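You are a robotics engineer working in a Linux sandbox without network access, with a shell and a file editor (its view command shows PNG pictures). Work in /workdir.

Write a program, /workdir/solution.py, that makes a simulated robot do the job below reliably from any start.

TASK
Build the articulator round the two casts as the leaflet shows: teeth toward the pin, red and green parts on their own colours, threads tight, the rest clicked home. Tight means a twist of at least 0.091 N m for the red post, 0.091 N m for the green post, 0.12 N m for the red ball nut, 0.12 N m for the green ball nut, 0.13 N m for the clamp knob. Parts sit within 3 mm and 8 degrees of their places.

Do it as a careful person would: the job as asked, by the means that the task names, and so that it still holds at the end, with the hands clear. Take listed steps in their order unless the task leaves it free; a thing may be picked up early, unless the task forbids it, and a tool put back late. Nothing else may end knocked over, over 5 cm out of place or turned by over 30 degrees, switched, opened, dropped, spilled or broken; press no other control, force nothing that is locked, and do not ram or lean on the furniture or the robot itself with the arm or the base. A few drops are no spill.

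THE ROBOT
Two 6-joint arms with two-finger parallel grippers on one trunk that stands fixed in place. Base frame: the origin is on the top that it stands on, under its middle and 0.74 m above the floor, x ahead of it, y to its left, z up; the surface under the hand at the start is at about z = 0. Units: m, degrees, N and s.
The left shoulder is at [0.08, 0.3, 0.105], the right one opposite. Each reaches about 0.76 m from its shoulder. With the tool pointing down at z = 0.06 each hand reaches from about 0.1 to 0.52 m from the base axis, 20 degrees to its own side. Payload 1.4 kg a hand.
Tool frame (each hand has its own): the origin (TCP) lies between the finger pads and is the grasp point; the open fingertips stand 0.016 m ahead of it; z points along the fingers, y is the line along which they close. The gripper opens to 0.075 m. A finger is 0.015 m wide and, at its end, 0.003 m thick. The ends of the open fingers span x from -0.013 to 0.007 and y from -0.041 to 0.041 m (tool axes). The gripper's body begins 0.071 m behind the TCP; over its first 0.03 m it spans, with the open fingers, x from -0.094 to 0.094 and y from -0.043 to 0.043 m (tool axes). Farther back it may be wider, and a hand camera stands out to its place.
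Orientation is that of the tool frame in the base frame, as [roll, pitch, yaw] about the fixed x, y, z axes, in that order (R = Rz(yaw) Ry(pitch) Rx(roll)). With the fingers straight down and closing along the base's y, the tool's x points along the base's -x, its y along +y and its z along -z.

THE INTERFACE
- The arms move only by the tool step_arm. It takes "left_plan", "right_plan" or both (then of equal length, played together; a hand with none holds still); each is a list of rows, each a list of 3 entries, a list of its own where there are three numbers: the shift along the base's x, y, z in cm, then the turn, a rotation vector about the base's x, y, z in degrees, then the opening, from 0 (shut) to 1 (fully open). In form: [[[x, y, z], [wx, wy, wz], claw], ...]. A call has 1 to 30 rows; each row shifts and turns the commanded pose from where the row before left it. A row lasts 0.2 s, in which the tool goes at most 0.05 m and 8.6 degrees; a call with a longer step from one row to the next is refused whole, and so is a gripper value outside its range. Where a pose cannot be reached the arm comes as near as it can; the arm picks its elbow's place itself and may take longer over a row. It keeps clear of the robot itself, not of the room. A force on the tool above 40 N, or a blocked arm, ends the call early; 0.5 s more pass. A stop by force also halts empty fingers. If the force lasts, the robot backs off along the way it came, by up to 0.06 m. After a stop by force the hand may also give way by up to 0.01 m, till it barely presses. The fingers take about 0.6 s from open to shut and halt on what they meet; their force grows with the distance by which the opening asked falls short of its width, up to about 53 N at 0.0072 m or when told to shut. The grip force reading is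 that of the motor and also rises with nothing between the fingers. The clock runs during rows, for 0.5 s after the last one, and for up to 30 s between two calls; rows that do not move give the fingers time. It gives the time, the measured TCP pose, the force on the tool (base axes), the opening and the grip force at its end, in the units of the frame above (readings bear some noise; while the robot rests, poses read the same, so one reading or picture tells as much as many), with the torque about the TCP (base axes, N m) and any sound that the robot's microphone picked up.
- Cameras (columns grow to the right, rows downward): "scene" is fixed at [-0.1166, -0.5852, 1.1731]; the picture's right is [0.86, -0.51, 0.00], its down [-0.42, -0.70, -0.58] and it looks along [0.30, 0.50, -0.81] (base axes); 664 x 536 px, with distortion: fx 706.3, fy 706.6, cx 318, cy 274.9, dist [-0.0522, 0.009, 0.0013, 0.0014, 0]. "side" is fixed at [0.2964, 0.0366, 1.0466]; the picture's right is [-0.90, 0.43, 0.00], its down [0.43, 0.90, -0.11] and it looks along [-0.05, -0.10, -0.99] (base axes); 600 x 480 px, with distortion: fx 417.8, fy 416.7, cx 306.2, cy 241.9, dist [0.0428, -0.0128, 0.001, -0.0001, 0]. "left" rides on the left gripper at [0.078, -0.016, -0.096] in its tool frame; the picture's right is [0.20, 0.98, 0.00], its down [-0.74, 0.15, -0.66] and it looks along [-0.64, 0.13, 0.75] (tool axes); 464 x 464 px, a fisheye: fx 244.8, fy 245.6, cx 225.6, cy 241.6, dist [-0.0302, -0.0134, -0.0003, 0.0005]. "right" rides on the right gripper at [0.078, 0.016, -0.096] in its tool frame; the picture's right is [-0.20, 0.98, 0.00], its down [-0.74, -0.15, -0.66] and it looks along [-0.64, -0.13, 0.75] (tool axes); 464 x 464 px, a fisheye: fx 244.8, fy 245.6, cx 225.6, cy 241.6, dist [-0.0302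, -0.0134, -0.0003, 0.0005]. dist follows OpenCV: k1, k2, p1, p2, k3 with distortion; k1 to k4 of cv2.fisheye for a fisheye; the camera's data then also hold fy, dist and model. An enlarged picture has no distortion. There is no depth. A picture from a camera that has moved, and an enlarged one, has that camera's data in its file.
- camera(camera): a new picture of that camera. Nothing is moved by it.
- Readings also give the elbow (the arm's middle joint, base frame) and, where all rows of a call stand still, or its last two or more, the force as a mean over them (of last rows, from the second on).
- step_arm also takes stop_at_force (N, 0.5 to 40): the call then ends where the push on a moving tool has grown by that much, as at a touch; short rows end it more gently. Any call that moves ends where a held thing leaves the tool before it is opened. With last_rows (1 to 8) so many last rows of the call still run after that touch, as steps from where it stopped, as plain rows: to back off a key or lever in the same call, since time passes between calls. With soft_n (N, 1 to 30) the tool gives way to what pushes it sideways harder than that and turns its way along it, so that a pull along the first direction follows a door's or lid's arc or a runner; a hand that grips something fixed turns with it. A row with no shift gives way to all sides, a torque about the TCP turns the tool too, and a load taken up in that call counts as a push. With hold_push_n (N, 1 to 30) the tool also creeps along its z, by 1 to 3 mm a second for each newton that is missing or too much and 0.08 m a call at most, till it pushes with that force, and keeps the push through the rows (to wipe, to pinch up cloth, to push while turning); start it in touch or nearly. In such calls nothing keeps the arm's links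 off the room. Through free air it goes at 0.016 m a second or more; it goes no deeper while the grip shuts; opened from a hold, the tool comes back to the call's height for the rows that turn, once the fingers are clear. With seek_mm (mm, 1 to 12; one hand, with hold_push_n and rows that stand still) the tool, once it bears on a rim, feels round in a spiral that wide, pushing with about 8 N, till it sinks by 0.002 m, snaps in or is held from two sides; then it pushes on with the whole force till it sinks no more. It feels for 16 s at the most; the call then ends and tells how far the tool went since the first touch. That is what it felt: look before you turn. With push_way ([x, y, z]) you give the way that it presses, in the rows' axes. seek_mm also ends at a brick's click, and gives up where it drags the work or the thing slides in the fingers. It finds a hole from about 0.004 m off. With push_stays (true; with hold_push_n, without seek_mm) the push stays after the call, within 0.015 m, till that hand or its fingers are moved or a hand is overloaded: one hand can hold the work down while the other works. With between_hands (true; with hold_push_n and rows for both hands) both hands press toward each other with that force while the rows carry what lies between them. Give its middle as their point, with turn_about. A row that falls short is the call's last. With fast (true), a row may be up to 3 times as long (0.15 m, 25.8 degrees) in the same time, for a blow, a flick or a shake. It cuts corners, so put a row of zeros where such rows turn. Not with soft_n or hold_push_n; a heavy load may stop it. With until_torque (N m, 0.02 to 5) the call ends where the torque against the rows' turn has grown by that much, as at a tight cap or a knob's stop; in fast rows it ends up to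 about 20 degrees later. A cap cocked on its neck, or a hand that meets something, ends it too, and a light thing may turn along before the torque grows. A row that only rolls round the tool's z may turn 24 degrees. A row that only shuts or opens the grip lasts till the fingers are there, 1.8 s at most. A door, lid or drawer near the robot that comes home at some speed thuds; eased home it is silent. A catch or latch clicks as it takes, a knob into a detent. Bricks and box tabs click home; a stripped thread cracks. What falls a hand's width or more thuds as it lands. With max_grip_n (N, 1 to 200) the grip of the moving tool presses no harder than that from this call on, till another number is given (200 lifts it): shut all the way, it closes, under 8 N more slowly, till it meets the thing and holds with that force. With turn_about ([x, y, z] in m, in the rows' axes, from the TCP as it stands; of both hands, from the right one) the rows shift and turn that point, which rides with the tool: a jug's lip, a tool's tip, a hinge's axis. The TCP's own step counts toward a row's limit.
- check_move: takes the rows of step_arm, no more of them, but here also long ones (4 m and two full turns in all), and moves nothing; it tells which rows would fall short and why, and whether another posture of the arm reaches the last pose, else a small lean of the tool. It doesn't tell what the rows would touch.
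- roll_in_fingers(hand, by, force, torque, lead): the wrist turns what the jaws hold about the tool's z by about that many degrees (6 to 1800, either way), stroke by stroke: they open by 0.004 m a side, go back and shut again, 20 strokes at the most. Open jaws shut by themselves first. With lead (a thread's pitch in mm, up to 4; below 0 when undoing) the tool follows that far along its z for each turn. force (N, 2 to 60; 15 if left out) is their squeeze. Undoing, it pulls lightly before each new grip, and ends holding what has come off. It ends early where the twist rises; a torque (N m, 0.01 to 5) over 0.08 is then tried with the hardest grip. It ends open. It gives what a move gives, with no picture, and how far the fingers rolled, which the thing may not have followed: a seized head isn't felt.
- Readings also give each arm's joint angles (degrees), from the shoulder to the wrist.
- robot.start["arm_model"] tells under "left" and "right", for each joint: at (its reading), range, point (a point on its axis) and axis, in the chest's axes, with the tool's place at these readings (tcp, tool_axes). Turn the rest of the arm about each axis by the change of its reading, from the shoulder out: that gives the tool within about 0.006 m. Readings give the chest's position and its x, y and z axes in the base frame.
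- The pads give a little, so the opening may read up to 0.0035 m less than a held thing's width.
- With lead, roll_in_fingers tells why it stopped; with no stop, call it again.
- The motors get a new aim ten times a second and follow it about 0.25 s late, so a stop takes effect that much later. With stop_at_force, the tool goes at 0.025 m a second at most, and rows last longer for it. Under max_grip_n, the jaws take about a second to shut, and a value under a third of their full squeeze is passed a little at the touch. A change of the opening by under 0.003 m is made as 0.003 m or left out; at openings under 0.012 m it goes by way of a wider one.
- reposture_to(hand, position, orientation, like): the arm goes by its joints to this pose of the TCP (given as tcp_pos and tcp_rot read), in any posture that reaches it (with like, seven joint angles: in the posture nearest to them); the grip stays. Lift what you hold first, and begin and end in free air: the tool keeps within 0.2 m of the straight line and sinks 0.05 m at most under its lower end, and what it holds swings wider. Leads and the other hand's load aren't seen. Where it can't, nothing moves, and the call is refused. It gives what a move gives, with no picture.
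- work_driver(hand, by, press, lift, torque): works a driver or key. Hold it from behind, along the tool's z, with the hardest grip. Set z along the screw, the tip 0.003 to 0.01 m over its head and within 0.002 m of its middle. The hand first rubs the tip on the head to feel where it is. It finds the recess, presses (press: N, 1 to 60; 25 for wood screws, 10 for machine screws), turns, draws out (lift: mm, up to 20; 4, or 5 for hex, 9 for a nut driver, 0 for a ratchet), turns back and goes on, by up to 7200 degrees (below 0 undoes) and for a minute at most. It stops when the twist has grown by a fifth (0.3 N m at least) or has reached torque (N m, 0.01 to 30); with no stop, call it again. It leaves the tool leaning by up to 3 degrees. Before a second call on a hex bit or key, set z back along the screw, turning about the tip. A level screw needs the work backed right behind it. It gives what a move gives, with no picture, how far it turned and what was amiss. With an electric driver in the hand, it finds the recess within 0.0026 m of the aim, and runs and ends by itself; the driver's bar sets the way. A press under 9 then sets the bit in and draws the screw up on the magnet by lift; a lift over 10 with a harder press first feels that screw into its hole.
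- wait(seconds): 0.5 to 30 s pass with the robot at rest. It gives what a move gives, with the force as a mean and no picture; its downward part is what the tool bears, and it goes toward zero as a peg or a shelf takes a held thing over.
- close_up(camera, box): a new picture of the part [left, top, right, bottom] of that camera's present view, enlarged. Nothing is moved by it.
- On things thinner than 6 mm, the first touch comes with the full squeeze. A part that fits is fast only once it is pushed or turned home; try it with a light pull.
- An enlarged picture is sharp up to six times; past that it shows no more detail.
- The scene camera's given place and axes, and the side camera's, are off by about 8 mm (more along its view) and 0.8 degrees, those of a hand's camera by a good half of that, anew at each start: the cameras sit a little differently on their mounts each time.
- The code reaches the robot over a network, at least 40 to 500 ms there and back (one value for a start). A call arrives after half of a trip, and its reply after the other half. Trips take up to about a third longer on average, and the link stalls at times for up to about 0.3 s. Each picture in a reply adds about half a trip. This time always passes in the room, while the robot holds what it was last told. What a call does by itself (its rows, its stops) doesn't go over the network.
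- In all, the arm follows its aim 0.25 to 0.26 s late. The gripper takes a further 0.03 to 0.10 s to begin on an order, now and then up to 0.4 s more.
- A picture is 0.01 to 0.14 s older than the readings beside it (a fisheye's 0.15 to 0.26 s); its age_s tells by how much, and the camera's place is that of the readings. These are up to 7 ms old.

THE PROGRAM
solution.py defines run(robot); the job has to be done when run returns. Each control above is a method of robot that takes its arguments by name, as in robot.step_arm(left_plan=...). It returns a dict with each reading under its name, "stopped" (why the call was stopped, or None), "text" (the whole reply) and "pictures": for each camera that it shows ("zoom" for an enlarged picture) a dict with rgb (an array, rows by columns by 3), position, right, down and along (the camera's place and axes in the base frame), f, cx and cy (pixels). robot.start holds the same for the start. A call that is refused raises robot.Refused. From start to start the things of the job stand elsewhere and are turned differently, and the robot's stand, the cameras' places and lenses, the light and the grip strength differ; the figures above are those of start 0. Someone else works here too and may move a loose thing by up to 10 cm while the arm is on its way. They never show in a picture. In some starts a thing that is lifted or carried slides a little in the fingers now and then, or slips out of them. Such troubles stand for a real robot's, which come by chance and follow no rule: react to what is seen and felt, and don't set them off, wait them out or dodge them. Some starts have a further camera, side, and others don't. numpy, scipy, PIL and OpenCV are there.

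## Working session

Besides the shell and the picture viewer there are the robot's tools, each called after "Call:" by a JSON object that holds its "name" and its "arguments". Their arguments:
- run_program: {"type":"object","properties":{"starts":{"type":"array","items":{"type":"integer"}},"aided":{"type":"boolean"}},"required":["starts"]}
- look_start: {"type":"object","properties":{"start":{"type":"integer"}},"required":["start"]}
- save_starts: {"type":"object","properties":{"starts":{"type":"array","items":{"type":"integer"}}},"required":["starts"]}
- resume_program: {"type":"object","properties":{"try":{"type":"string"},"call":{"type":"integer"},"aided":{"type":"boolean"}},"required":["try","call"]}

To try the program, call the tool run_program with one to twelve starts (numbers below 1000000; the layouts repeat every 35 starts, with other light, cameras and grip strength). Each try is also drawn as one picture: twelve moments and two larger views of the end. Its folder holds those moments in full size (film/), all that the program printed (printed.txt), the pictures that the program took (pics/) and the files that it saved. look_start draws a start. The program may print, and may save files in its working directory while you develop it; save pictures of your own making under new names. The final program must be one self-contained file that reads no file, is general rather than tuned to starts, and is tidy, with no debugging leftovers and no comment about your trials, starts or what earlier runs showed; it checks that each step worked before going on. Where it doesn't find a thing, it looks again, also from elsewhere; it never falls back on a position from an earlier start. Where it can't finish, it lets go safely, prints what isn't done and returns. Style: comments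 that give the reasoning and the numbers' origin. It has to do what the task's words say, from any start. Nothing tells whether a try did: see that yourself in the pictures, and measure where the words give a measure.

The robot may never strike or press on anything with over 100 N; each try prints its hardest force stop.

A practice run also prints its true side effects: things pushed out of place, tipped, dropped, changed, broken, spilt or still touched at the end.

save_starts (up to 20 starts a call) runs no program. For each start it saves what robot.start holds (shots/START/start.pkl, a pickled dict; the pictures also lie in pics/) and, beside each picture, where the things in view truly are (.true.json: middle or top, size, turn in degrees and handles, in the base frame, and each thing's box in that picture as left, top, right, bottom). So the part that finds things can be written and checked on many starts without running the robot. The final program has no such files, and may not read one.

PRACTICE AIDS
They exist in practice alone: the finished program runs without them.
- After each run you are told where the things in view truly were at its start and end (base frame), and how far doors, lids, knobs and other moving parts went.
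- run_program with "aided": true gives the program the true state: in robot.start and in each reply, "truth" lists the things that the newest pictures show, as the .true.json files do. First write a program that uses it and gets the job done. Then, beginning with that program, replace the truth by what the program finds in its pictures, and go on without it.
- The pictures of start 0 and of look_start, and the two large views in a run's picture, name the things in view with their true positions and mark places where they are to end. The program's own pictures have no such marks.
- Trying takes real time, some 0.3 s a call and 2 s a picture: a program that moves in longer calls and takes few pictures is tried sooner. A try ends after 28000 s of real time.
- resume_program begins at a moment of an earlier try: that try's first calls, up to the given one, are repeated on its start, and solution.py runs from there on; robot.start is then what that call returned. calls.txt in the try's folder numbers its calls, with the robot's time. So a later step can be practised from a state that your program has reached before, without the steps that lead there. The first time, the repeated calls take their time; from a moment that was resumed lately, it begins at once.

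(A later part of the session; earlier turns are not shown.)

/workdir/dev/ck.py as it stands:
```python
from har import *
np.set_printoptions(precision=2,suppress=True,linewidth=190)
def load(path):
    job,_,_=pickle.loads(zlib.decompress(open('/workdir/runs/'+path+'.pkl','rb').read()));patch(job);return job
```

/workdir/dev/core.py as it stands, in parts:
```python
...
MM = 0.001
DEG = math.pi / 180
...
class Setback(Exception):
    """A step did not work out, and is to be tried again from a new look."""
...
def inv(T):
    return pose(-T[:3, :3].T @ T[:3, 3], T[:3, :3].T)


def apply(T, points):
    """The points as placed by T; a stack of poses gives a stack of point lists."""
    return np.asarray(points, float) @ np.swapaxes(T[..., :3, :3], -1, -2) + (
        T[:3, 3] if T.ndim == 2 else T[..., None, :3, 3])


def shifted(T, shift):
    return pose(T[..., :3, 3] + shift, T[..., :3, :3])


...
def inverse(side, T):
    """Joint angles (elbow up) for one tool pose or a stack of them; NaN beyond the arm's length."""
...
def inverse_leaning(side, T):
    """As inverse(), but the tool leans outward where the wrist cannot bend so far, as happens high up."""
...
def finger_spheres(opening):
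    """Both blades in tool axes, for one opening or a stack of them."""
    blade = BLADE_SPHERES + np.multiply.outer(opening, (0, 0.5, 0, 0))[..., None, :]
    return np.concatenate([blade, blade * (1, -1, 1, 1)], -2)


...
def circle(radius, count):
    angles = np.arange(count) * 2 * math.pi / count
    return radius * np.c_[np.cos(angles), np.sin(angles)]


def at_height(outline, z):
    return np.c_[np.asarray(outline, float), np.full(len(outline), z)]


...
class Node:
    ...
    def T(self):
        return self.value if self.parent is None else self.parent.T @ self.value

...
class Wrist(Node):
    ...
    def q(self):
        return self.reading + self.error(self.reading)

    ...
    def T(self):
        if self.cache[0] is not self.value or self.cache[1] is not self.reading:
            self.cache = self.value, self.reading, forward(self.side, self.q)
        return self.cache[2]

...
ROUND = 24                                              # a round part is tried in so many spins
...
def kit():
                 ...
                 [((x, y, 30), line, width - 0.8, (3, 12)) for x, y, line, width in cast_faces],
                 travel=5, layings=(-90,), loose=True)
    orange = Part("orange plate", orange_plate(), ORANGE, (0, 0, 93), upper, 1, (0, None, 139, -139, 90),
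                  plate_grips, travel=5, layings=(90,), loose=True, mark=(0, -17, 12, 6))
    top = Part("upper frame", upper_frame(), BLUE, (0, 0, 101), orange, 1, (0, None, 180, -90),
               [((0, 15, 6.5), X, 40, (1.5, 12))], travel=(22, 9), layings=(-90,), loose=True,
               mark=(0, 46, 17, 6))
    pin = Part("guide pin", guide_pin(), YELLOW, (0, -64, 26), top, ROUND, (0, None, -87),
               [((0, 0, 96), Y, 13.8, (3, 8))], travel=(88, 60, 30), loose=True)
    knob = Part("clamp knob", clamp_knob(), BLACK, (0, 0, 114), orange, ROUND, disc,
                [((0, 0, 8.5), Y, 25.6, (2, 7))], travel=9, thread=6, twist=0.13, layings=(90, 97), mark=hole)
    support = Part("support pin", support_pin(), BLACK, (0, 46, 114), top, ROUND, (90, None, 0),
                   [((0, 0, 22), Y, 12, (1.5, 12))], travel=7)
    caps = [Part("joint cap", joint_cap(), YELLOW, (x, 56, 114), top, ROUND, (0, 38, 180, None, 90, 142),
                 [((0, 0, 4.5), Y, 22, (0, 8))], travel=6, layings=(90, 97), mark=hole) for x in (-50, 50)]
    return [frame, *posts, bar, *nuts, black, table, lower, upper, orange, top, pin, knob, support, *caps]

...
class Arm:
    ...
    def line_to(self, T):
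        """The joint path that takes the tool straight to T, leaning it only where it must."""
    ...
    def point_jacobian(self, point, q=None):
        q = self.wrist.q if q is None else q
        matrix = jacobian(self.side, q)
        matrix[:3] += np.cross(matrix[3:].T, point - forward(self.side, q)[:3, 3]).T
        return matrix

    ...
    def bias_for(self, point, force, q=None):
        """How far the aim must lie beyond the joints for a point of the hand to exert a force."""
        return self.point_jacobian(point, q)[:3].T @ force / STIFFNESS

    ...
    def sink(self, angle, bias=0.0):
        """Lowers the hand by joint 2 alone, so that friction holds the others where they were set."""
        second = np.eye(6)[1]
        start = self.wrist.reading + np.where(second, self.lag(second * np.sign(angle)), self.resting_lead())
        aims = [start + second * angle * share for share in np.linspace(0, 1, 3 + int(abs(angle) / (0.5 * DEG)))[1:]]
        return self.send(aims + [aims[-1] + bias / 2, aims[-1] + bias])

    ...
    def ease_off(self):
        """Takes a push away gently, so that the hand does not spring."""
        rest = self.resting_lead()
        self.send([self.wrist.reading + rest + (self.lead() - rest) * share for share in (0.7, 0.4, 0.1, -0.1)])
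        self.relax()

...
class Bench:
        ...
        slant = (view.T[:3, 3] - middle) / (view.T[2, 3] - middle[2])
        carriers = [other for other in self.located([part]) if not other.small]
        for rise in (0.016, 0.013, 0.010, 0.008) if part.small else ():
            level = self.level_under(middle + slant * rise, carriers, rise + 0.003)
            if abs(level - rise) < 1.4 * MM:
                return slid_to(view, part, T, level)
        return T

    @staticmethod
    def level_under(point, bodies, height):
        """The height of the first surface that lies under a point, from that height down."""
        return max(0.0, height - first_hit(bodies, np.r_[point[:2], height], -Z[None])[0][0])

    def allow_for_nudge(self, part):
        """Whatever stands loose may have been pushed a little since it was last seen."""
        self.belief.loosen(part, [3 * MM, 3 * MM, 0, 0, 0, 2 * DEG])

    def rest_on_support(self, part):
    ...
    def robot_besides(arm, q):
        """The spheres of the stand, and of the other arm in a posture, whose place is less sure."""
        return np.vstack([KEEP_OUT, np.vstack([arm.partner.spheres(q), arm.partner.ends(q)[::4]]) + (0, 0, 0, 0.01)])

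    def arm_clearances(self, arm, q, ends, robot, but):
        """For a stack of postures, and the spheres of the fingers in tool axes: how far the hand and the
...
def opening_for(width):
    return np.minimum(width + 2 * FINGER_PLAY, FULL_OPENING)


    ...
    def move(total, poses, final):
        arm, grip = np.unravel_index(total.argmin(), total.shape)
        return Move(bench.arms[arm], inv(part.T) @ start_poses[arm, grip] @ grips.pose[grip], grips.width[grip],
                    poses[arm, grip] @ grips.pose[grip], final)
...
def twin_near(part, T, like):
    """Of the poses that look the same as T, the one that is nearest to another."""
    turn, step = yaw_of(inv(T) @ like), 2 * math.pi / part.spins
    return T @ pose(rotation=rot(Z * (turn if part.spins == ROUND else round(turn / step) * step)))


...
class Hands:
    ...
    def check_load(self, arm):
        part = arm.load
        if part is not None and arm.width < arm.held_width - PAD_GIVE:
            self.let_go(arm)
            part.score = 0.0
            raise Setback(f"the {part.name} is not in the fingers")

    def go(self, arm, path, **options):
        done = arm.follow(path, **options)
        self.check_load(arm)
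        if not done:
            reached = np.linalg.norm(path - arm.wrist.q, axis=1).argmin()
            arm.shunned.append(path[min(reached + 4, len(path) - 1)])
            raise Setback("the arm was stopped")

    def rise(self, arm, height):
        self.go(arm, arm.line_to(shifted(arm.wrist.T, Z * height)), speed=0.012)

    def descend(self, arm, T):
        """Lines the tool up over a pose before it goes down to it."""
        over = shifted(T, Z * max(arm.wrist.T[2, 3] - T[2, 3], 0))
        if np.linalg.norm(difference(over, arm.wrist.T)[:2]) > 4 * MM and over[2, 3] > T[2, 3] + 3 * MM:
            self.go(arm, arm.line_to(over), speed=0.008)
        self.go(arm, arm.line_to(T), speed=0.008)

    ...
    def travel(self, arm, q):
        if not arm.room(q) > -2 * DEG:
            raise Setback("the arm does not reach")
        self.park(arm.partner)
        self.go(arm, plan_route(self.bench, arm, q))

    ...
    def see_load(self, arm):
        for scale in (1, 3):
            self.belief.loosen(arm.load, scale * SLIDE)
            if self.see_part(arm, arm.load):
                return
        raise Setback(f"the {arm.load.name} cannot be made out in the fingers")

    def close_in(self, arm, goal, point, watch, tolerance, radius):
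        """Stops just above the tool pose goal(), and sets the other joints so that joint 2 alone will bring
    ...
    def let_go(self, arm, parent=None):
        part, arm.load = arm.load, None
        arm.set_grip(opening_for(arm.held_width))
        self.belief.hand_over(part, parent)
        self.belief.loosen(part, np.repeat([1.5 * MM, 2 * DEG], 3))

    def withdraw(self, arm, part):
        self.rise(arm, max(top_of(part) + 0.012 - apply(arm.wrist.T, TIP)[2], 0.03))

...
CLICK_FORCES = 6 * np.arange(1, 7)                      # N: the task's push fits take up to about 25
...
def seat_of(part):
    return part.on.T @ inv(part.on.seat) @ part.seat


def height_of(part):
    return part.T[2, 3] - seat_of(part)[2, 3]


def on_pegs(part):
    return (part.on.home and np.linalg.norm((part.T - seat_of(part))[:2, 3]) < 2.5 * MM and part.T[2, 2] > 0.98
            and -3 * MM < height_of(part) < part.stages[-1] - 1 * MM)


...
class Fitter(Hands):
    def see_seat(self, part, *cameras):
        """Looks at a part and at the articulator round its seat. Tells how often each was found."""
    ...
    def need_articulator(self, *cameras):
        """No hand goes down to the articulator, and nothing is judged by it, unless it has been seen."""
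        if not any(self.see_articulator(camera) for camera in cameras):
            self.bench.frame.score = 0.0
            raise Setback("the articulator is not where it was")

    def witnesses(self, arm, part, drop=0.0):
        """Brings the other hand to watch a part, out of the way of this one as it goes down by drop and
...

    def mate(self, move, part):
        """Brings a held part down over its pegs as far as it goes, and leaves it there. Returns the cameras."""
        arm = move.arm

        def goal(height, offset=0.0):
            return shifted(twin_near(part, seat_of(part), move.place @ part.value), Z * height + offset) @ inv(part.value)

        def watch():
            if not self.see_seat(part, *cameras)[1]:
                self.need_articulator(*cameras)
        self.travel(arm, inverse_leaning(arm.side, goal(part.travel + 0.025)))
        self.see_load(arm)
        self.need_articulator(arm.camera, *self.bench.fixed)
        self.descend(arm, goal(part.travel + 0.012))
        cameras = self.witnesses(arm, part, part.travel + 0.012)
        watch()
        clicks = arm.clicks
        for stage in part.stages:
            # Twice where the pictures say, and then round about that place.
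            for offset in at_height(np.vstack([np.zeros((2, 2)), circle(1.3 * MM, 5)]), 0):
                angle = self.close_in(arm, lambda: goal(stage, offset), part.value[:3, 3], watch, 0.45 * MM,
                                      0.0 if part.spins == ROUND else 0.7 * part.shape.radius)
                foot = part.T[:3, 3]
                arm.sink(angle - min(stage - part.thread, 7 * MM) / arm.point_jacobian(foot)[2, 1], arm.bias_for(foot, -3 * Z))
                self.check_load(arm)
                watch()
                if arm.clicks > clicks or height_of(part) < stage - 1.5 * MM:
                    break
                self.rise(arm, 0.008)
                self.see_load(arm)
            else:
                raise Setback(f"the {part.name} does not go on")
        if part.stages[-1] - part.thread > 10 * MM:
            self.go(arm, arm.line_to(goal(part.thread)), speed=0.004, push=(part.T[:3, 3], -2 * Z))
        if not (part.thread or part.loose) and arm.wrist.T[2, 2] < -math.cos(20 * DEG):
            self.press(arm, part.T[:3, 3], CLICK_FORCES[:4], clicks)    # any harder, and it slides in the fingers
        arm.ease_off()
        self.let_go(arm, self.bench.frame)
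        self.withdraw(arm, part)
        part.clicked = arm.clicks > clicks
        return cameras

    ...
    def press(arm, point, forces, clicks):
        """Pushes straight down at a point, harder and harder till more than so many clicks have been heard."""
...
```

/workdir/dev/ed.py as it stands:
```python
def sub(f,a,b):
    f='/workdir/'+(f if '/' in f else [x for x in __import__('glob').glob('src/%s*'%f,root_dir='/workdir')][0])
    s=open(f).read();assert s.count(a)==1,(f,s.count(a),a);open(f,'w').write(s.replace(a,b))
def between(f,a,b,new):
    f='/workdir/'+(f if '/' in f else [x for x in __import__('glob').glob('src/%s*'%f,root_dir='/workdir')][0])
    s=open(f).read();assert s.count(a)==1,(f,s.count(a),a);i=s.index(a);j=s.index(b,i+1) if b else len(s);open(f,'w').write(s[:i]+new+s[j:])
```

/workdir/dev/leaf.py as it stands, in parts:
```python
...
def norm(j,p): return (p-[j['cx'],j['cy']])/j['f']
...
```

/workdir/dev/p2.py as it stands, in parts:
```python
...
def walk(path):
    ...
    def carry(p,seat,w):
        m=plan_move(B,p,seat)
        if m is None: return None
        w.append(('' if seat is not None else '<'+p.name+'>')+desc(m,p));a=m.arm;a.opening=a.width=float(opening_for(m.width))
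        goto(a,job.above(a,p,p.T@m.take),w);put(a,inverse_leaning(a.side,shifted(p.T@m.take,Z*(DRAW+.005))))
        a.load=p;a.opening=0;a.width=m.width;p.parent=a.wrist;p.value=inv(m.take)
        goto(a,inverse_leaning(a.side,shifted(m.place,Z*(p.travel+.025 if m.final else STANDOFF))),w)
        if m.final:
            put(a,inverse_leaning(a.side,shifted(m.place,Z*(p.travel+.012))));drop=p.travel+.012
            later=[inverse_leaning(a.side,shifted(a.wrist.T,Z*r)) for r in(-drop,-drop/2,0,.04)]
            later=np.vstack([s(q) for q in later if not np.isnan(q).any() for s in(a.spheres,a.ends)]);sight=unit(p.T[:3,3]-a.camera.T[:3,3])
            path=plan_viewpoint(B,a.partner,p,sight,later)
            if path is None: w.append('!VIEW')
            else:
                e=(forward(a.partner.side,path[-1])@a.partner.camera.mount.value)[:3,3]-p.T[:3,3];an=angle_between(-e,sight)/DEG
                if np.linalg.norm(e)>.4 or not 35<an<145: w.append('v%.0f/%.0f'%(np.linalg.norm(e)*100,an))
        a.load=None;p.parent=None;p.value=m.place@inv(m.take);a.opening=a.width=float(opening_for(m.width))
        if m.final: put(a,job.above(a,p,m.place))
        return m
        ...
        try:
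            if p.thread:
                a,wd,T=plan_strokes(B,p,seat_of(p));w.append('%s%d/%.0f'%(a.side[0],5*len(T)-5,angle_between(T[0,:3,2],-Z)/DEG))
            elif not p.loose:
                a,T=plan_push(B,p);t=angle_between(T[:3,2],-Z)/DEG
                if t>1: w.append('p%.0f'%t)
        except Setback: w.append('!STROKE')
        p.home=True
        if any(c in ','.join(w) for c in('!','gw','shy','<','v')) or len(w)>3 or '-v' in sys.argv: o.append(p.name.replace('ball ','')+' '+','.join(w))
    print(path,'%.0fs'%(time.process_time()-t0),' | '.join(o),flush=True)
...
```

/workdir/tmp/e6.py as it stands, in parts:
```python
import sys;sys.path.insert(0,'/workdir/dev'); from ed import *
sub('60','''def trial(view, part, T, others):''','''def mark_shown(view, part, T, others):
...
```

```bash
cd /workdir/dev; cat > allck.txt <<'E'
030_start0 031_start1 031_start2 030_start3 031_start4 031_start5 031_start6 031_start7 033_start8 031_start9 031_start10 030_start11 033_start12 030_start13 031_start14 032_start15 032_start16 032_start17 032_start18 032_start19 033_start20 032_start21 033_start22 032_start23 032_start24 032_start25 032_start26 032_start27 033_start28 033_start29 033_start30 033_start32 033_start33 033_start34
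E
python3 - <<'E'
s=open('p2.py').read()
s=s.replace("w.append(('' if seat","""q=inverse(m.arm.side,p.T@m.take);g=B.arm_clearances(m.arm,q[None],finger_spheres(opening_for(m.width)),B.robot_besides(m.arm,m.arm.partner.parking),[p])[1][0]
        if g<.016: w.append('tight%.0f'%(g/MM))
        w.append(('' if seat""").replace("('!','gw','shy','<','v')","('!','gw','shy','<','tight')")
open('p2.py','w').write(s)
E
mkdir -p ../tmp/p2; cp core.py ../tmp/core_p2.py; (cat allck.txt | tr ' ' '\n' | sed 's/$/\/ck_01/' | OMP_NUM_THREADS=1 OPENBLAS_NUM_THREADS=1 xargs -P2 -n17 python3 p2.py > ../tmp/p2_all.txt 2>&1 &) ; sleep 20; cd ..; python3 - <<'E'
import sys;sys.path.insert(0,'/workdir/dev')
from ed import *
between('74','    def mate(self, move, part):','    @staticmethod\n    def press','''    def mate(self, move, part):
        """Brings a held part down over its pegs as far as it goes, and leaves it there. Returns the cameras."""
        arm = move.arm

        def goal(height, offset=0.0):
            return shifted(twin_near(part, seat_of(part), move.place @ part.value), Z * height + offset) @ inv(part.value)

        def watch():
            if not self.see_seat(part, *cameras)[1]:
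                self.need_articulator(*cameras)
        # A guide pin that has been taken up again is still in its sleeve.
        entered = off_centre(part) < 0.012 and 0 < height_of(part) < part.travel - 0.02
        if not entered:
            self.travel(arm, inverse_leaning(arm.side, goal(part.travel + 0.025)))
            self.see_load(arm)
            self.need_articulator(arm.camera, *self.bench.fixed)
            self.descend(arm, goal(part.travel + 0.012))
        cameras = self.witnesses(arm, part, height_of(part))
        watch()
        clicks = arm.clicks
        for stage in part.stages[entered:]:
            # Twice where the pictures say, and then round about that place.
            for offset in at_height(np.vstack([np.zeros((2, 2)), circle(1.3 * MM, 5)]), 0):
                angle = self.close_in(arm, lambda: goal(stage, offset), part.value[:3, 3], watch, 0.45 * MM,
                                      0.0 if part.spins == ROUND else 0.7 * part.shape.radius)
                foot = part.T[:3, 3]
                arm.sink(angle - min(stage - part.thread, 7 * MM) / arm.point_jacobian(foot)[2, 1], arm.bias_for(foot, -3 * Z))
                self.check_load(arm)
                watch()
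                if arm.clicks > clicks or height_of(part) < stage - 1.5 * MM:
                    break
                self.rise(arm, 0.008)
                self.see_load(arm)
            else:
                raise Setback(f"the {part.name} does not go on")
        if part.stages[-1] > 0.03:
            self.lower_plumb(arm, part, goal, watch)
        elif part.stages[-1] - part.thread > 10 * MM:
            self.go(arm, arm.line_to(goal(part.thread)), speed=0.004, push=(part.T[:3, 3], -2 * Z))
        if not (part.thread or part.loose) and arm.wrist.T[2, 2] < -math.cos(20 * DEG):
            self.press(arm, part.T[:3, 3], CLICK_FORCES[:4], clicks)    # any harder, and it slides in the fingers
        arm.ease_off()
        self.let_go(arm, self.bench.frame)
        self.withdraw(arm, part)
        part.clicked = arm.clicks > clicks
        return cameras

    def lower_plumb(self, arm, part, goal, watch):
        """The guide pin can lean by 4 degrees in its sleeve, and its point skids if it is pressed on the
        table. So it goes down in steps, till it is seen to hang true just over the table."""
        for height in [0.06, 0.035] + [0.014, 0.003] * 4:
            if height < height_of(part) or height == 0.014:
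                self.go(arm, arm.line_to(goal(height)), speed=0.006)
                watch()
            if height == 0.003 and off_centre(part) < 1.8 * MM:
                return

''')
sub('74','''def on_pegs(part):
    return (part.on.home and np.linalg.norm((part.T - seat_of(part))[:2, 3]) < 2.5 * MM and part.T[2, 2] > 0.98
''','''def off_centre(part, point=(0, 0, 0)):
    return np.linalg.norm((apply(part.T, point) - apply(seat_of(part), point))[:2])


def on_pegs(part):
    return (part.on.home and off_centre(part) < 2.5 * MM and part.T[2, 2] > 0.98
''')
sub('38','travel=(88, 60, 30)','travel=88')
E
grep -n "def grips_at" -B3 src/38*; sed -n 1,60p src/40_view* | head -5
```

```text
15-Grips = namedtuple("Grips", "pose width price")
16-
17-
18:def grips_at(sites, is_round):

# ======================================================================================
# Pictures, and fitting shapes to them by their edges.
# ======================================================================================
```

```bash
cd /workdir; ps aux | grep -E "python|free" | grep -v grep | head; wc -l src/*; cat tmp/p2_all.txt | cut -c1-260
```

```text
root         6  0.0  0.0      0     0 ?        I<   00:04   0:00 [kworker/R-kvfree_rcu_reclaim]
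root        38  0.0  0.0      0     0 ?        I<   00:04   0:00 [kworker/R-bpf_arena_free]
agent    13041  0.0  0.0   3528  2412 ?        S    23:40   0:00 xargs -P2 -n17 python3 p2.py
    22 src/00_head.py
    71 src/10_geom.py
    91 src/20_kin.py
    71 src/22_hand.py
   165 src/30_shape.py
   157 src/32_parts.py
   172 src/36_belief.py
   107 src/38_kit.py
   313 src/40_view.py
    59 src/44_camera.py
   214 src/50_arm.py
   140 src/60_find.py
   120 src/62_room.py
   226 src/64_bench.py
   304 src/66_plan.py
   167 src/70_hands.py
   279 src/74_fit.py
   206 src/80_job.py
  2884 total
030_start0/ck_01 40s EARLY black plate gw,gw,gw,!NONE | black plate !NONE
032_start17/ck_01 52s orange plate tight9,R t8>8,shy-11
031_start1/ck_01 49s guide pin R t23>22,!VIEW | clamp knob gw,gw,gw,!NONE,l200/0
```

```bash
cd /workdir; cat src/00_head.py src/10_geom.py src/20_kin.py src/22_hand.py src/30_shape.py
```

```text
"""Builds the dental articulator of the leaflet with two soft arms."""
import contextlib
import itertools
import math
import re
from collections import namedtuple

import cv2
import numpy as np
from scipy import ndimage
from scipy.spatial import ConvexHull
from scipy.spatial.distance import cdist
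from scipy.spatial.transform import Rotation

MM = 0.001
DEG = math.pi / 180
X, Y, Z = np.eye(3)


class Setback(Exception):
    """A step did not work out, and is to be tried again from a new look."""


# ======================================================================================
# Poses. A pose is a 4 x 4 matrix; lengths are metres and angles radians.
# ======================================================================================

def unit(v):
    v = np.asarray(v, float)
    return v / np.maximum(np.linalg.norm(v, axis=-1, keepdims=True), 1e-12)


def rot(vector):
    """Rotation matrix of a rotation vector, or a stack of them."""
    vector = np.array(vector, float)
    if vector.ndim == 1:
        return cv2.Rodrigues(vector)[0]
    return Rotation.from_rotvec(vector.reshape(-1, 3)).as_matrix().reshape(vector.shape + (3,))


def rotvec(matrix):
    return Rotation.from_matrix(matrix[:3, :3]).as_rotvec()


def pose(place=(0, 0, 0), rotation=np.eye(3)):
    T = np.zeros(np.broadcast_shapes(np.shape(place)[:-1], np.shape(rotation)[:-2]) + (4, 4))
    T[..., :3, :3], T[..., :3, 3], T[..., 3, 3] = rotation, place, 1
    return T


def inv(T):
    return pose(-T[:3, :3].T @ T[:3, 3], T[:3, :3].T)


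def apply(T, points):
    """The points as placed by T; a stack of poses gives a stack of point lists."""
    return np.asarray(points, float) @ np.swapaxes(T[..., :3, :3], -1, -2) + (
        T[:3, 3] if T.ndim == 2 else T[..., None, :3, 3])


def shifted(T, shift):
    return pose(T[..., :3, 3] + shift, T[..., :3, :3])


def nudged(T, step):
    """T shifted by step[:3] and turned about its own origin by step[3:], both in outer axes."""
    return pose(T[:3, 3] + step[:3], rot(step[3:]) @ T[:3, :3])


def difference(A, B):
    """The step that nudges B onto A."""
    return np.r_[A[:3, 3] - B[:3, 3], rotvec(A[:3, :3] @ B[:3, :3].T)]


def angle_between(a, b):
    return math.atan2(np.linalg.norm(np.cross(a, b)), np.dot(a, b))


def swing(a, b):
    """The smallest rotation that takes direction a to direction b."""
    axis = np.cross(a, b)
    if np.linalg.norm(axis) < 1e-9:
        axis = np.cross(a, X if abs(a[0]) < 0.9 else Y)
    return rot(unit(axis) * angle_between(a, b))


def yaw_of(T):
    return math.atan2(T[1, 0], T[0, 0])


def wrapped(angle):
    return (angle + math.pi) % (2 * math.pi) - math.pi


# ======================================================================================
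# Arm geometry, worked out from the joint axes in robot.start["arm_model"]. The left arm is the
# mirror image of the right one, so its joints 1, 5 and 6 are counted the other way round here.
# ======================================================================================

SIDES = ("left", "right")
ARM_BASE = {"left": np.array([0.06, 0.3, 0.105]), "right": np.array([0.06, -0.3, 0.105])}
SHOULDER_OUT, UPPER_ARM, FOREARM, WRIST = 0.02, 0.264, 0.25224, 0.074
FOREARM_KINK = 13.76 * DEG
TCP_FROM_WRIST = np.array([0.044, 0.0, 0.1663])        # the fingers stand beside the roll axis
JOINT_LOW = np.array([-148, -88, 2, -88, -88, -118]) * DEG
JOINT_HIGH = np.array([148, 118, 175, 88, 88, 118]) * DEG
TOOL_DOWN = np.diag([-1.0, 1.0, -1.0])


def link_frames(side, q):
    """Poses of the upper arm, forearm, wrist link, wrist centre and tool, also for a stack of q."""
    q1, q2, q3, q4, q5, q6 = np.moveaxis(q, -1, 0)[..., None]
    turn = rot(Z * q1)
    place = ARM_BASE[side] + SHOULDER_OUT * turn[..., 0]
    frames = []
    for lean, length in ((q2, UPPER_ARM), (q2 + q3 - FOREARM_KINK, FOREARM), (q2 + q3 + q4, WRIST)):
        axes = turn @ rot(Y * lean)
        frames.append(pose(place, axes))
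        place = place + axes[..., 2] * length
    axes = axes @ rot(X * q5)
    frames.append(pose(place, axes))
    axes = axes @ rot(Z * q6)
    return frames + [pose(place + axes @ TCP_FROM_WRIST, axes)]


def forward(side, q):
    return link_frames(side, q)[-1]


def jacobian(side, q):
    """Shift and turn of the TCP for a turn of each joint."""
    upper, fore, wrist, centre, tool = link_frames(side, q)
    points = np.array([ARM_BASE[side]] + [T[:3, 3] for T in (upper, fore, wrist, centre, centre)])
    axes = np.array([Z, upper[:3, 1], upper[:3, 1], upper[:3, 1], centre[:3, 0], centre[:3, 2]])
    return np.vstack([np.cross(axes, tool[:3, 3] - points).T, axes.T])


def inverse(side, T):
    """Joint angles (elbow up) for one tool pose or a stack of them; NaN beyond the arm's length."""
    R = T[..., :3, :3]
    w = T[..., :3, 3] - R @ TCP_FROM_WRIST - ARM_BASE[side]
    q1 = np.arctan2(w[..., 1], w[..., 0])
    c, s = np.cos(q1)[..., None], np.sin(q1)[..., None]
    out, across = c * R[..., 0, :] + s * R[..., 1, :], c * R[..., 1, :] - s * R[..., 0, :]
    lean = np.arctan2(out[..., 2], R[..., 2, 2]) % (2 * math.pi)
    r = np.hypot(w[..., 0], w[..., 1]) - SHOULDER_OUT - WRIST * np.sin(lean)
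    h = w[..., 2] - WRIST * np.cos(lean)
    with np.errstate(invalid="ignore"):
        bend = np.arccos((r * r + h * h - UPPER_ARM ** 2 - FOREARM ** 2) / (2 * UPPER_ARM * FOREARM))
    q2 = np.arctan2(r, h) - np.arctan2(FOREARM * np.sin(bend), UPPER_ARM + FOREARM * np.cos(bend))
    q3 = bend + FOREARM_KINK
    return np.stack([q1, q2, q3, lean - q2 - q3, -np.arcsin(np.clip(across[..., 2], -1, 1)),
                     np.arctan2(across[..., 0], across[..., 1])], -1)


def wrist_room(q):
    """Within 0.04 m of the axis of joint 1, a small step of the wrist swings the whole arm round."""
    leans = np.cumsum(q[..., 1:4], -1) - (0, FOREARM_KINK, 0)
    return SHOULDER_OUT + np.sin(leans) @ (UPPER_ARM, FOREARM, WRIST) - 0.04


def joint_room(q):
    """How far the tightest joint is from its end; negative for a pose out of reach."""
    return np.nan_to_num(np.minimum(np.minimum(q - JOINT_LOW, JOINT_HIGH - q).min(-1), 4 * wrist_room(q)), nan=-1.0)


def inverse_leaning(side, T):
    """As inverse(), but the tool leans outward where the wrist cannot bend so far, as happens high up."""
    for _ in range(5):
        q = inverse(side, T)
        excess = np.nan_to_num(np.maximum(q[..., 3:4] - 82 * DEG, 0), nan=10 * DEG)
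        axis = np.cross(unit((T[..., :3, 3] - ARM_BASE[side]) * (1, 1, 0)), Z)
        T = pose(T[..., :3, 3], rot(axis * 0.7 * excess) @ T[..., :3, :3])
    return inverse(side, T)


def weight_torques(q):
    """What the arm's weight asks of joints 2 to 4 (N m). The masses (1.4, 1.0 and 1.45 kg) are guesses
    from the links' sizes; only their ratios matter."""
    upper, fore, hand = np.sin([q[1], q[1] + q[2] - FOREARM_KINK, q[1] + q[2] + q[3]])
    fourth = 1.45 * 0.09 * hand
    third = fourth + (0.13 + 1.45 * FOREARM) * fore
    return 9.81 * np.array([third + (1.4 * 0.13 + 2.45 * UPPER_ARM) * upper, third, fourth])



# The robot's bulk, as spheres (x, y, z, radius), measured in the fixed cameras' pictures. The big ones
# have a few millimetres to spare, since a degree of error moves them more than it does the fingertips.

# Sections of a finger in mm: tool z, its inner and outer face from the gripping plane, and its heel in x.
FINGER_SECTIONS = np.array([(16, 0, 2.75, -4.5), (2.5, 0, 5.15, -16.8), (-11.3, 0.85, 7.65, -29.3),
                            (-39, 2.5, 19.2, -54.6), (-53, 3.4, 25, -95)])
FINGER_FRONT = 6.5
TIP = np.array([0.001, 0.0, 0.016])                     # the middle between the fingertips, in tool axes


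def blade_spheres():
    spheres = []
    for z in (14.6, 12, 8.5, 4, -2, -9, -17, -26, -36, -47):
        inner, outer, heel = (np.interp(-z, -FINGER_SECTIONS[:, 0], FINGER_SECTIONS[:, k]) for k in (1, 2, 3))
        radius = (outer - inner) / 2
        spheres += [(x, inner + radius, z, radius) for x in np.linspace(heel + radius, FINGER_FRONT - radius, 4)]
    return np.array(spheres + [(x, 14, -60, 14) for x in (-83, -63, -43, -23, -3)]) * MM


BLADE_SPHERES = blade_spheres()
PALM_SPHERES = np.array([(x, y, -78, 16) for x in (-83, -63, -43, -23, -3) for y in (-34, -11, 11, 34)]
                        + [(-44, 0, z, 34) for z in (-105, -130, -166)]) * MM


def placed(T, spheres):
    centres = apply(T, spheres[..., :3])
    return np.concatenate([centres, np.broadcast_to(spheres[..., 3:], centres.shape[:-1] + (1,))], -1)


def gap_between(spheres, others):
    """The least gap from each of a stack of sphere lists to one other list."""
    flat = spheres.reshape(-1, 4)
    gaps = (cdist(flat[:, :3], others[:, :3]) - others[:, 3]).min(1) - flat[:, 3]
    return gaps.reshape(spheres.shape[:-1]).min(-1)


def finger_spheres(opening):
    """Both blades in tool axes, for one opening or a stack of them."""
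    blade = BLADE_SPHERES + np.multiply.outer(opening, (0, 0.5, 0, 0))[..., None, :]
    return np.concatenate([blade, blade * (1, -1, 1, 1)], -2)


def hand_spheres(side):
    """The palm and the camera in tool axes."""
    way = 1 if side == "right" else -1
    camera = np.array([(85, 16 * way, -105, 23)] + [(x, x / 6 * way, x * 0.3 - 131, 11) for x in (0, 20, 40, 60)]) * MM
    return np.vstack([PALM_SPHERES, camera])


LINK_SPHERES = [np.linspace((0, 0, 0, 0.047), (0, 0, UPPER_ARM, 0.047), 7),
                np.linspace((-0.058, 0, 0.014, 0.045), (0, 0, FOREARM, 0.04), 7),
                np.array([(0, 0, 0.037, 0.04), (-0.03, 0, WRIST, 0.042), (-0.058, 0, WRIST, 0.042)])]


def link_spheres(side, q):
    """Upper arm, forearm and wrist link, with the motor that stands out from it, in base axes."""
    return np.concatenate([placed(T, spheres) for T, spheres in zip(link_frames(side, q), LINK_SPHERES)], -2)


# The mast between the arms, and the arms' feet with their plates.
STAND_SPHERES = np.array([(-0.33 * z, 0, z, 0.05 if z < 0.1 else 0.03) for z in np.arange(0.02, 0.9, 0.03)]
                         + [(0.06, y, z, 0.05) for y in (-0.3, 0.3) for z in (0.02, 0.06, 0.1)])
PLATE_SPHERES = np.array([(x, y + d, 0, 0.022) for x in (0.035, 0.06, 0.085) for y in (-0.3, 0.3)
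                          for d in np.linspace(-0.085, 0.085, 7)])
# The robot treats them as thicker: this shape was fitted, to about 6 mm, to the poses that check_move refuses.
KEEP_OUT = np.array([(-0.33 * z, 0, z, 0.041) for z in np.arange(0.05, 0.7, 0.03)]
                    + [(-0.004, 0, z, 0.054) for z in (0.01, 0.04)]
                    + [(0.06, y + d, 0.025, 0.05) for y in (-0.3, 0.3) for d in np.linspace(-0.071, 0.071, 7)]
                    + [(0.06, y, z, 0.047) for y in (-0.3, 0.3) for z in (0.05, 0.07)])

# ======================================================================================
# Shapes: edges to look for in pictures, and convex pieces that hide things and collide.
# ======================================================================================

# Colour classes. NONE stands for whatever lies behind a part, ANY for a surface of no fixed look.
NONE, ANY, BLUE, RED, GREEN, ORANGE, YELLOW, WOOD, BLACK, WHITE, STEEL = range(11)
# Hue, its half width (degrees) and the least saturation of the painted classes, from close-ups.
PAINTS = {BLUE: (213, 24, 0.17), RED: (358, 16, 0.30), GREEN: (138, 32, 0.25),
          ORANGE: (19, 11, 0.33), YELLOW: (46, 12, 0.28), WOOD: (30, 14, 0.17)}
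EDGE_STEP = 1.0                                         # mm between two samples of an edge


def mirrored(half):
    """A whole outline, anticlockwise, from its right half listed front to back."""
    return list(half) + [(-x, y) for x, y in reversed(half)]


def octagon(half_x, half_y, cut):
    return mirrored([(half_x - cut, -half_y), (half_x, cut - half_y), (half_x, half_y - cut),
                     (half_x - cut, half_y)])


def circle(radius, count):
    angles = np.arange(count) * 2 * math.pi / count
    return radius * np.c_[np.cos(angles), np.sin(angles)]


def at_height(outline, z):
    return np.c_[np.asarray(outline, float), np.full(len(outline), z)]


class Shape:
    """Built in millimetres by the methods below, then turned to metres by finish()."""

    def __init__(self):
        self.points, self.tangents = [], []
        self.cones, self.balls = [], []                 # their outlines depend on the viewpoint
        self.corners, self.colours = [], []             # one entry for each convex piece

    def piece(self, corners, colour):
        self.corners.append(np.asarray(corners, float))
        self.colours.append(colour)

    def edge(self, a, b):
        length = np.linalg.norm(b - a)
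        count = max(1, round(length / EDGE_STEP))
        self.points.append(a + np.outer((np.arange(count) + 0.5) / count, b - a))
        self.tangents.append(np.tile((b - a) / length, (count, 1)))

    def loop(self, corners):
        for a, b in zip(corners, np.roll(corners, -1, 0)):
            self.edge(a, b)

    def ring(self, radius, z, at=(0, 0)):
        around = circle(1, max(12, round(2 * math.pi * radius / EDGE_STEP)))
        self.points.append(at_height(around * radius + at, z))
        self.tangents.append(at_height(around[:, ::-1] * (-1, 1), 0))

    def slab(self, outline, low, high, colour, convex=None, top=None):
        """An upright prism. convex lists corner numbers that cut a hollow outline into convex
        pieces; top is the outline of the upper face where the walls lean."""
        under, over = at_height(outline, low), at_height(outline if top is None else top, high)
        self.loop(under)
        self.loop(over)
        for a, b in zip(under, over):
            self.edge(a, b)
        for numbers in convex or [list(range(len(outline)))]:
            self.piece(np.r_[under[numbers], over[numbers]], colour)

    def lathe(self, profile, colour, at=(0, 0)):
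        """A convex solid of revolution through the (radius, z) points of profile."""
        for radius, z in profile:
            self.ring(radius, z, at)
        self.cones += [(*at, *a, *b) for a, b in zip(profile, profile[1:])]
        sides = 20 if max(radius for radius, _ in profile) > 5 else 10
        self.piece(np.vstack([at_height(circle(radius, sides) + at, z) for radius, z in profile]), colour)

    def peg(self, radius, low, high, at=(0, 0), colour=STEEL, chamfer=1.0):
        self.lathe([(radius, low), (radius, high - chamfer), (radius - chamfer, high)], colour, at)

    def ball(self, radius, z, colour):
        self.balls.append((0, 0, z, radius))
        self.piece(np.vstack([at_height(circle(radius * math.cos(a), 12), z + radius * math.sin(a))
                              for a in np.radians([-75, -45, -15, 15, 45, 75])]), colour)

    def spot(self, radius, z, at=(0, 0), colour=ANY):
        """A painted disc or the mouth of a hole in a level face."""
        self.ring(radius, z, at)
        self.piece(np.vstack([at_height(circle(radius, 12) + at, z + d) for d in (-0.05, 0.05)]), colour)

    def include(self, other, shift):
        """Adds a finished shape, shifted by so many metres."""
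        x, y, z = shift
        self.points.append((other.points + shift) / MM)
        self.tangents.append(other.tangents)
        self.cones += list((other.cones + (x, y, 0, z, 0, z)) / MM)
        self.balls += list((other.balls + (x, y, z, 0)) / MM)
        for corners, colour in zip(other.corners, other.colours):
            self.piece((corners + shift) / MM, colour)

    def finish(self):
        self.points = np.vstack(self.points) * MM
        self.tangents = np.vstack(self.tangents)
        self.cones = np.reshape(self.cones, (-1, 6)) * MM
        self.balls = np.reshape(self.balls, (-1, 4)) * MM
        self.corners = [corners * MM for corners in self.corners]
        self.colours = np.array(self.colours)
        planes = []
        for corners in self.corners:
            faces = ConvexHull(corners).equations
            planes.append(faces[np.unique(faces.round(5) + 0.0, axis=0, return_index=True)[1]])
        self.planes = np.vstack(planes).astype(np.float32)
        self.first_plane = np.cumsum([0] + [len(p) for p in planes[:-1]])
        everything = np.vstack(self.corners)
        self.hull = everything[ConvexHull(everything).vertices]
        self.low, self.high = everything.min(0), everything.max(0)
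        self.middle = (self.low + self.high) / 2
        self.radius = np.linalg.norm(self.hull - self.middle, axis=1).max()
        edges = self.outline(X)[0]
        edges = edges[np.unique((edges / (8 * MM)).round(), axis=0, return_index=True)[1]]
        self.spheres = np.c_[edges, np.full(len(edges), 2 * MM)]   # stand for it while it is carried
        return self

    def middle_of(self, colour):
        corners = np.vstack([corners for corners, own in zip(self.corners, self.colours) if own == colour])
        return (corners.min(0) + corners.max(0)) / 2

    def outline(self, eye):
        """Points and directions of all edges, with the limbs of round pieces as seen from eye."""
        points, tangents = [self.points], [self.tangents]
        for x, y, r0, z0, r1, z1 in self.cones:
            slope = (r1 - r0) / (z1 - z0)
            cosine = (r0 + slope * (eye[2] - z0)) / max(math.hypot(eye[0] - x, eye[1] - y), 1e-9)
            count = round(abs(z1 - z0) / (EDGE_STEP * MM))
            if abs(cosine) < 1 and count > 1:
                for sign in (-1, 1):
                    angle = math.atan2(eye[1] - y, eye[0] - x) + sign * math.acos(cosine)
                    c, s = math.cos(angle), math.sin(angle)
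                    a, b = np.array([[x + r0 * c, y + r0 * s, z0], [x + r1 * c, y + r1 * s, z1]])
                    points.append(a + np.outer((np.arange(count) + 0.5) / count, b - a))
                    tangents.append(np.tile(unit(b - a), (count, 1)))
        for *centre, radius in self.balls:
            sight = eye - centre
            sine = radius / np.linalg.norm(sight)
            axes, around = swing(Z, unit(sight)), circle(1, 36)
            points.append(centre + radius * at_height(around * math.sqrt(1 - sine ** 2), sine) @ axes.T)
            tangents.append(at_height(around[:, ::-1] * (-1, 1), 0) @ axes.T)
        return np.vstack(points), np.vstack(tangents)

    def cast(self, eye, rays):
        """For each ray eye + t * ray, the t at which it first meets the shape (or inf), and the piece."""
        closing = self.planes[:, :3] @ rays.T.astype(np.float32)
        closing[closing == 0] = 1e-12
        t = -(self.planes[:, :3] @ eye + self.planes[:, 3]).astype(np.float32)[:, None] / closing
        enter = np.maximum.reduceat(np.where(closing < 0, t, -np.inf), self.first_plane)
        leave = np.minimum.reduceat(np.where(closing > 0, t, np.inf), self.first_plane)
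        enter[(enter >= leave) | (enter < 0)] = np.inf
        return enter.min(0), enter.argmin(0)

    def distance(self, points):
        """Signed distance of points from the shape; it errs on the near side beyond corners."""
        heights = self.planes[:, :3] @ points.T.astype(np.float32) + self.planes[:, 3:]
        return np.maximum.reduceat(heights, self.first_plane).min(0)
```

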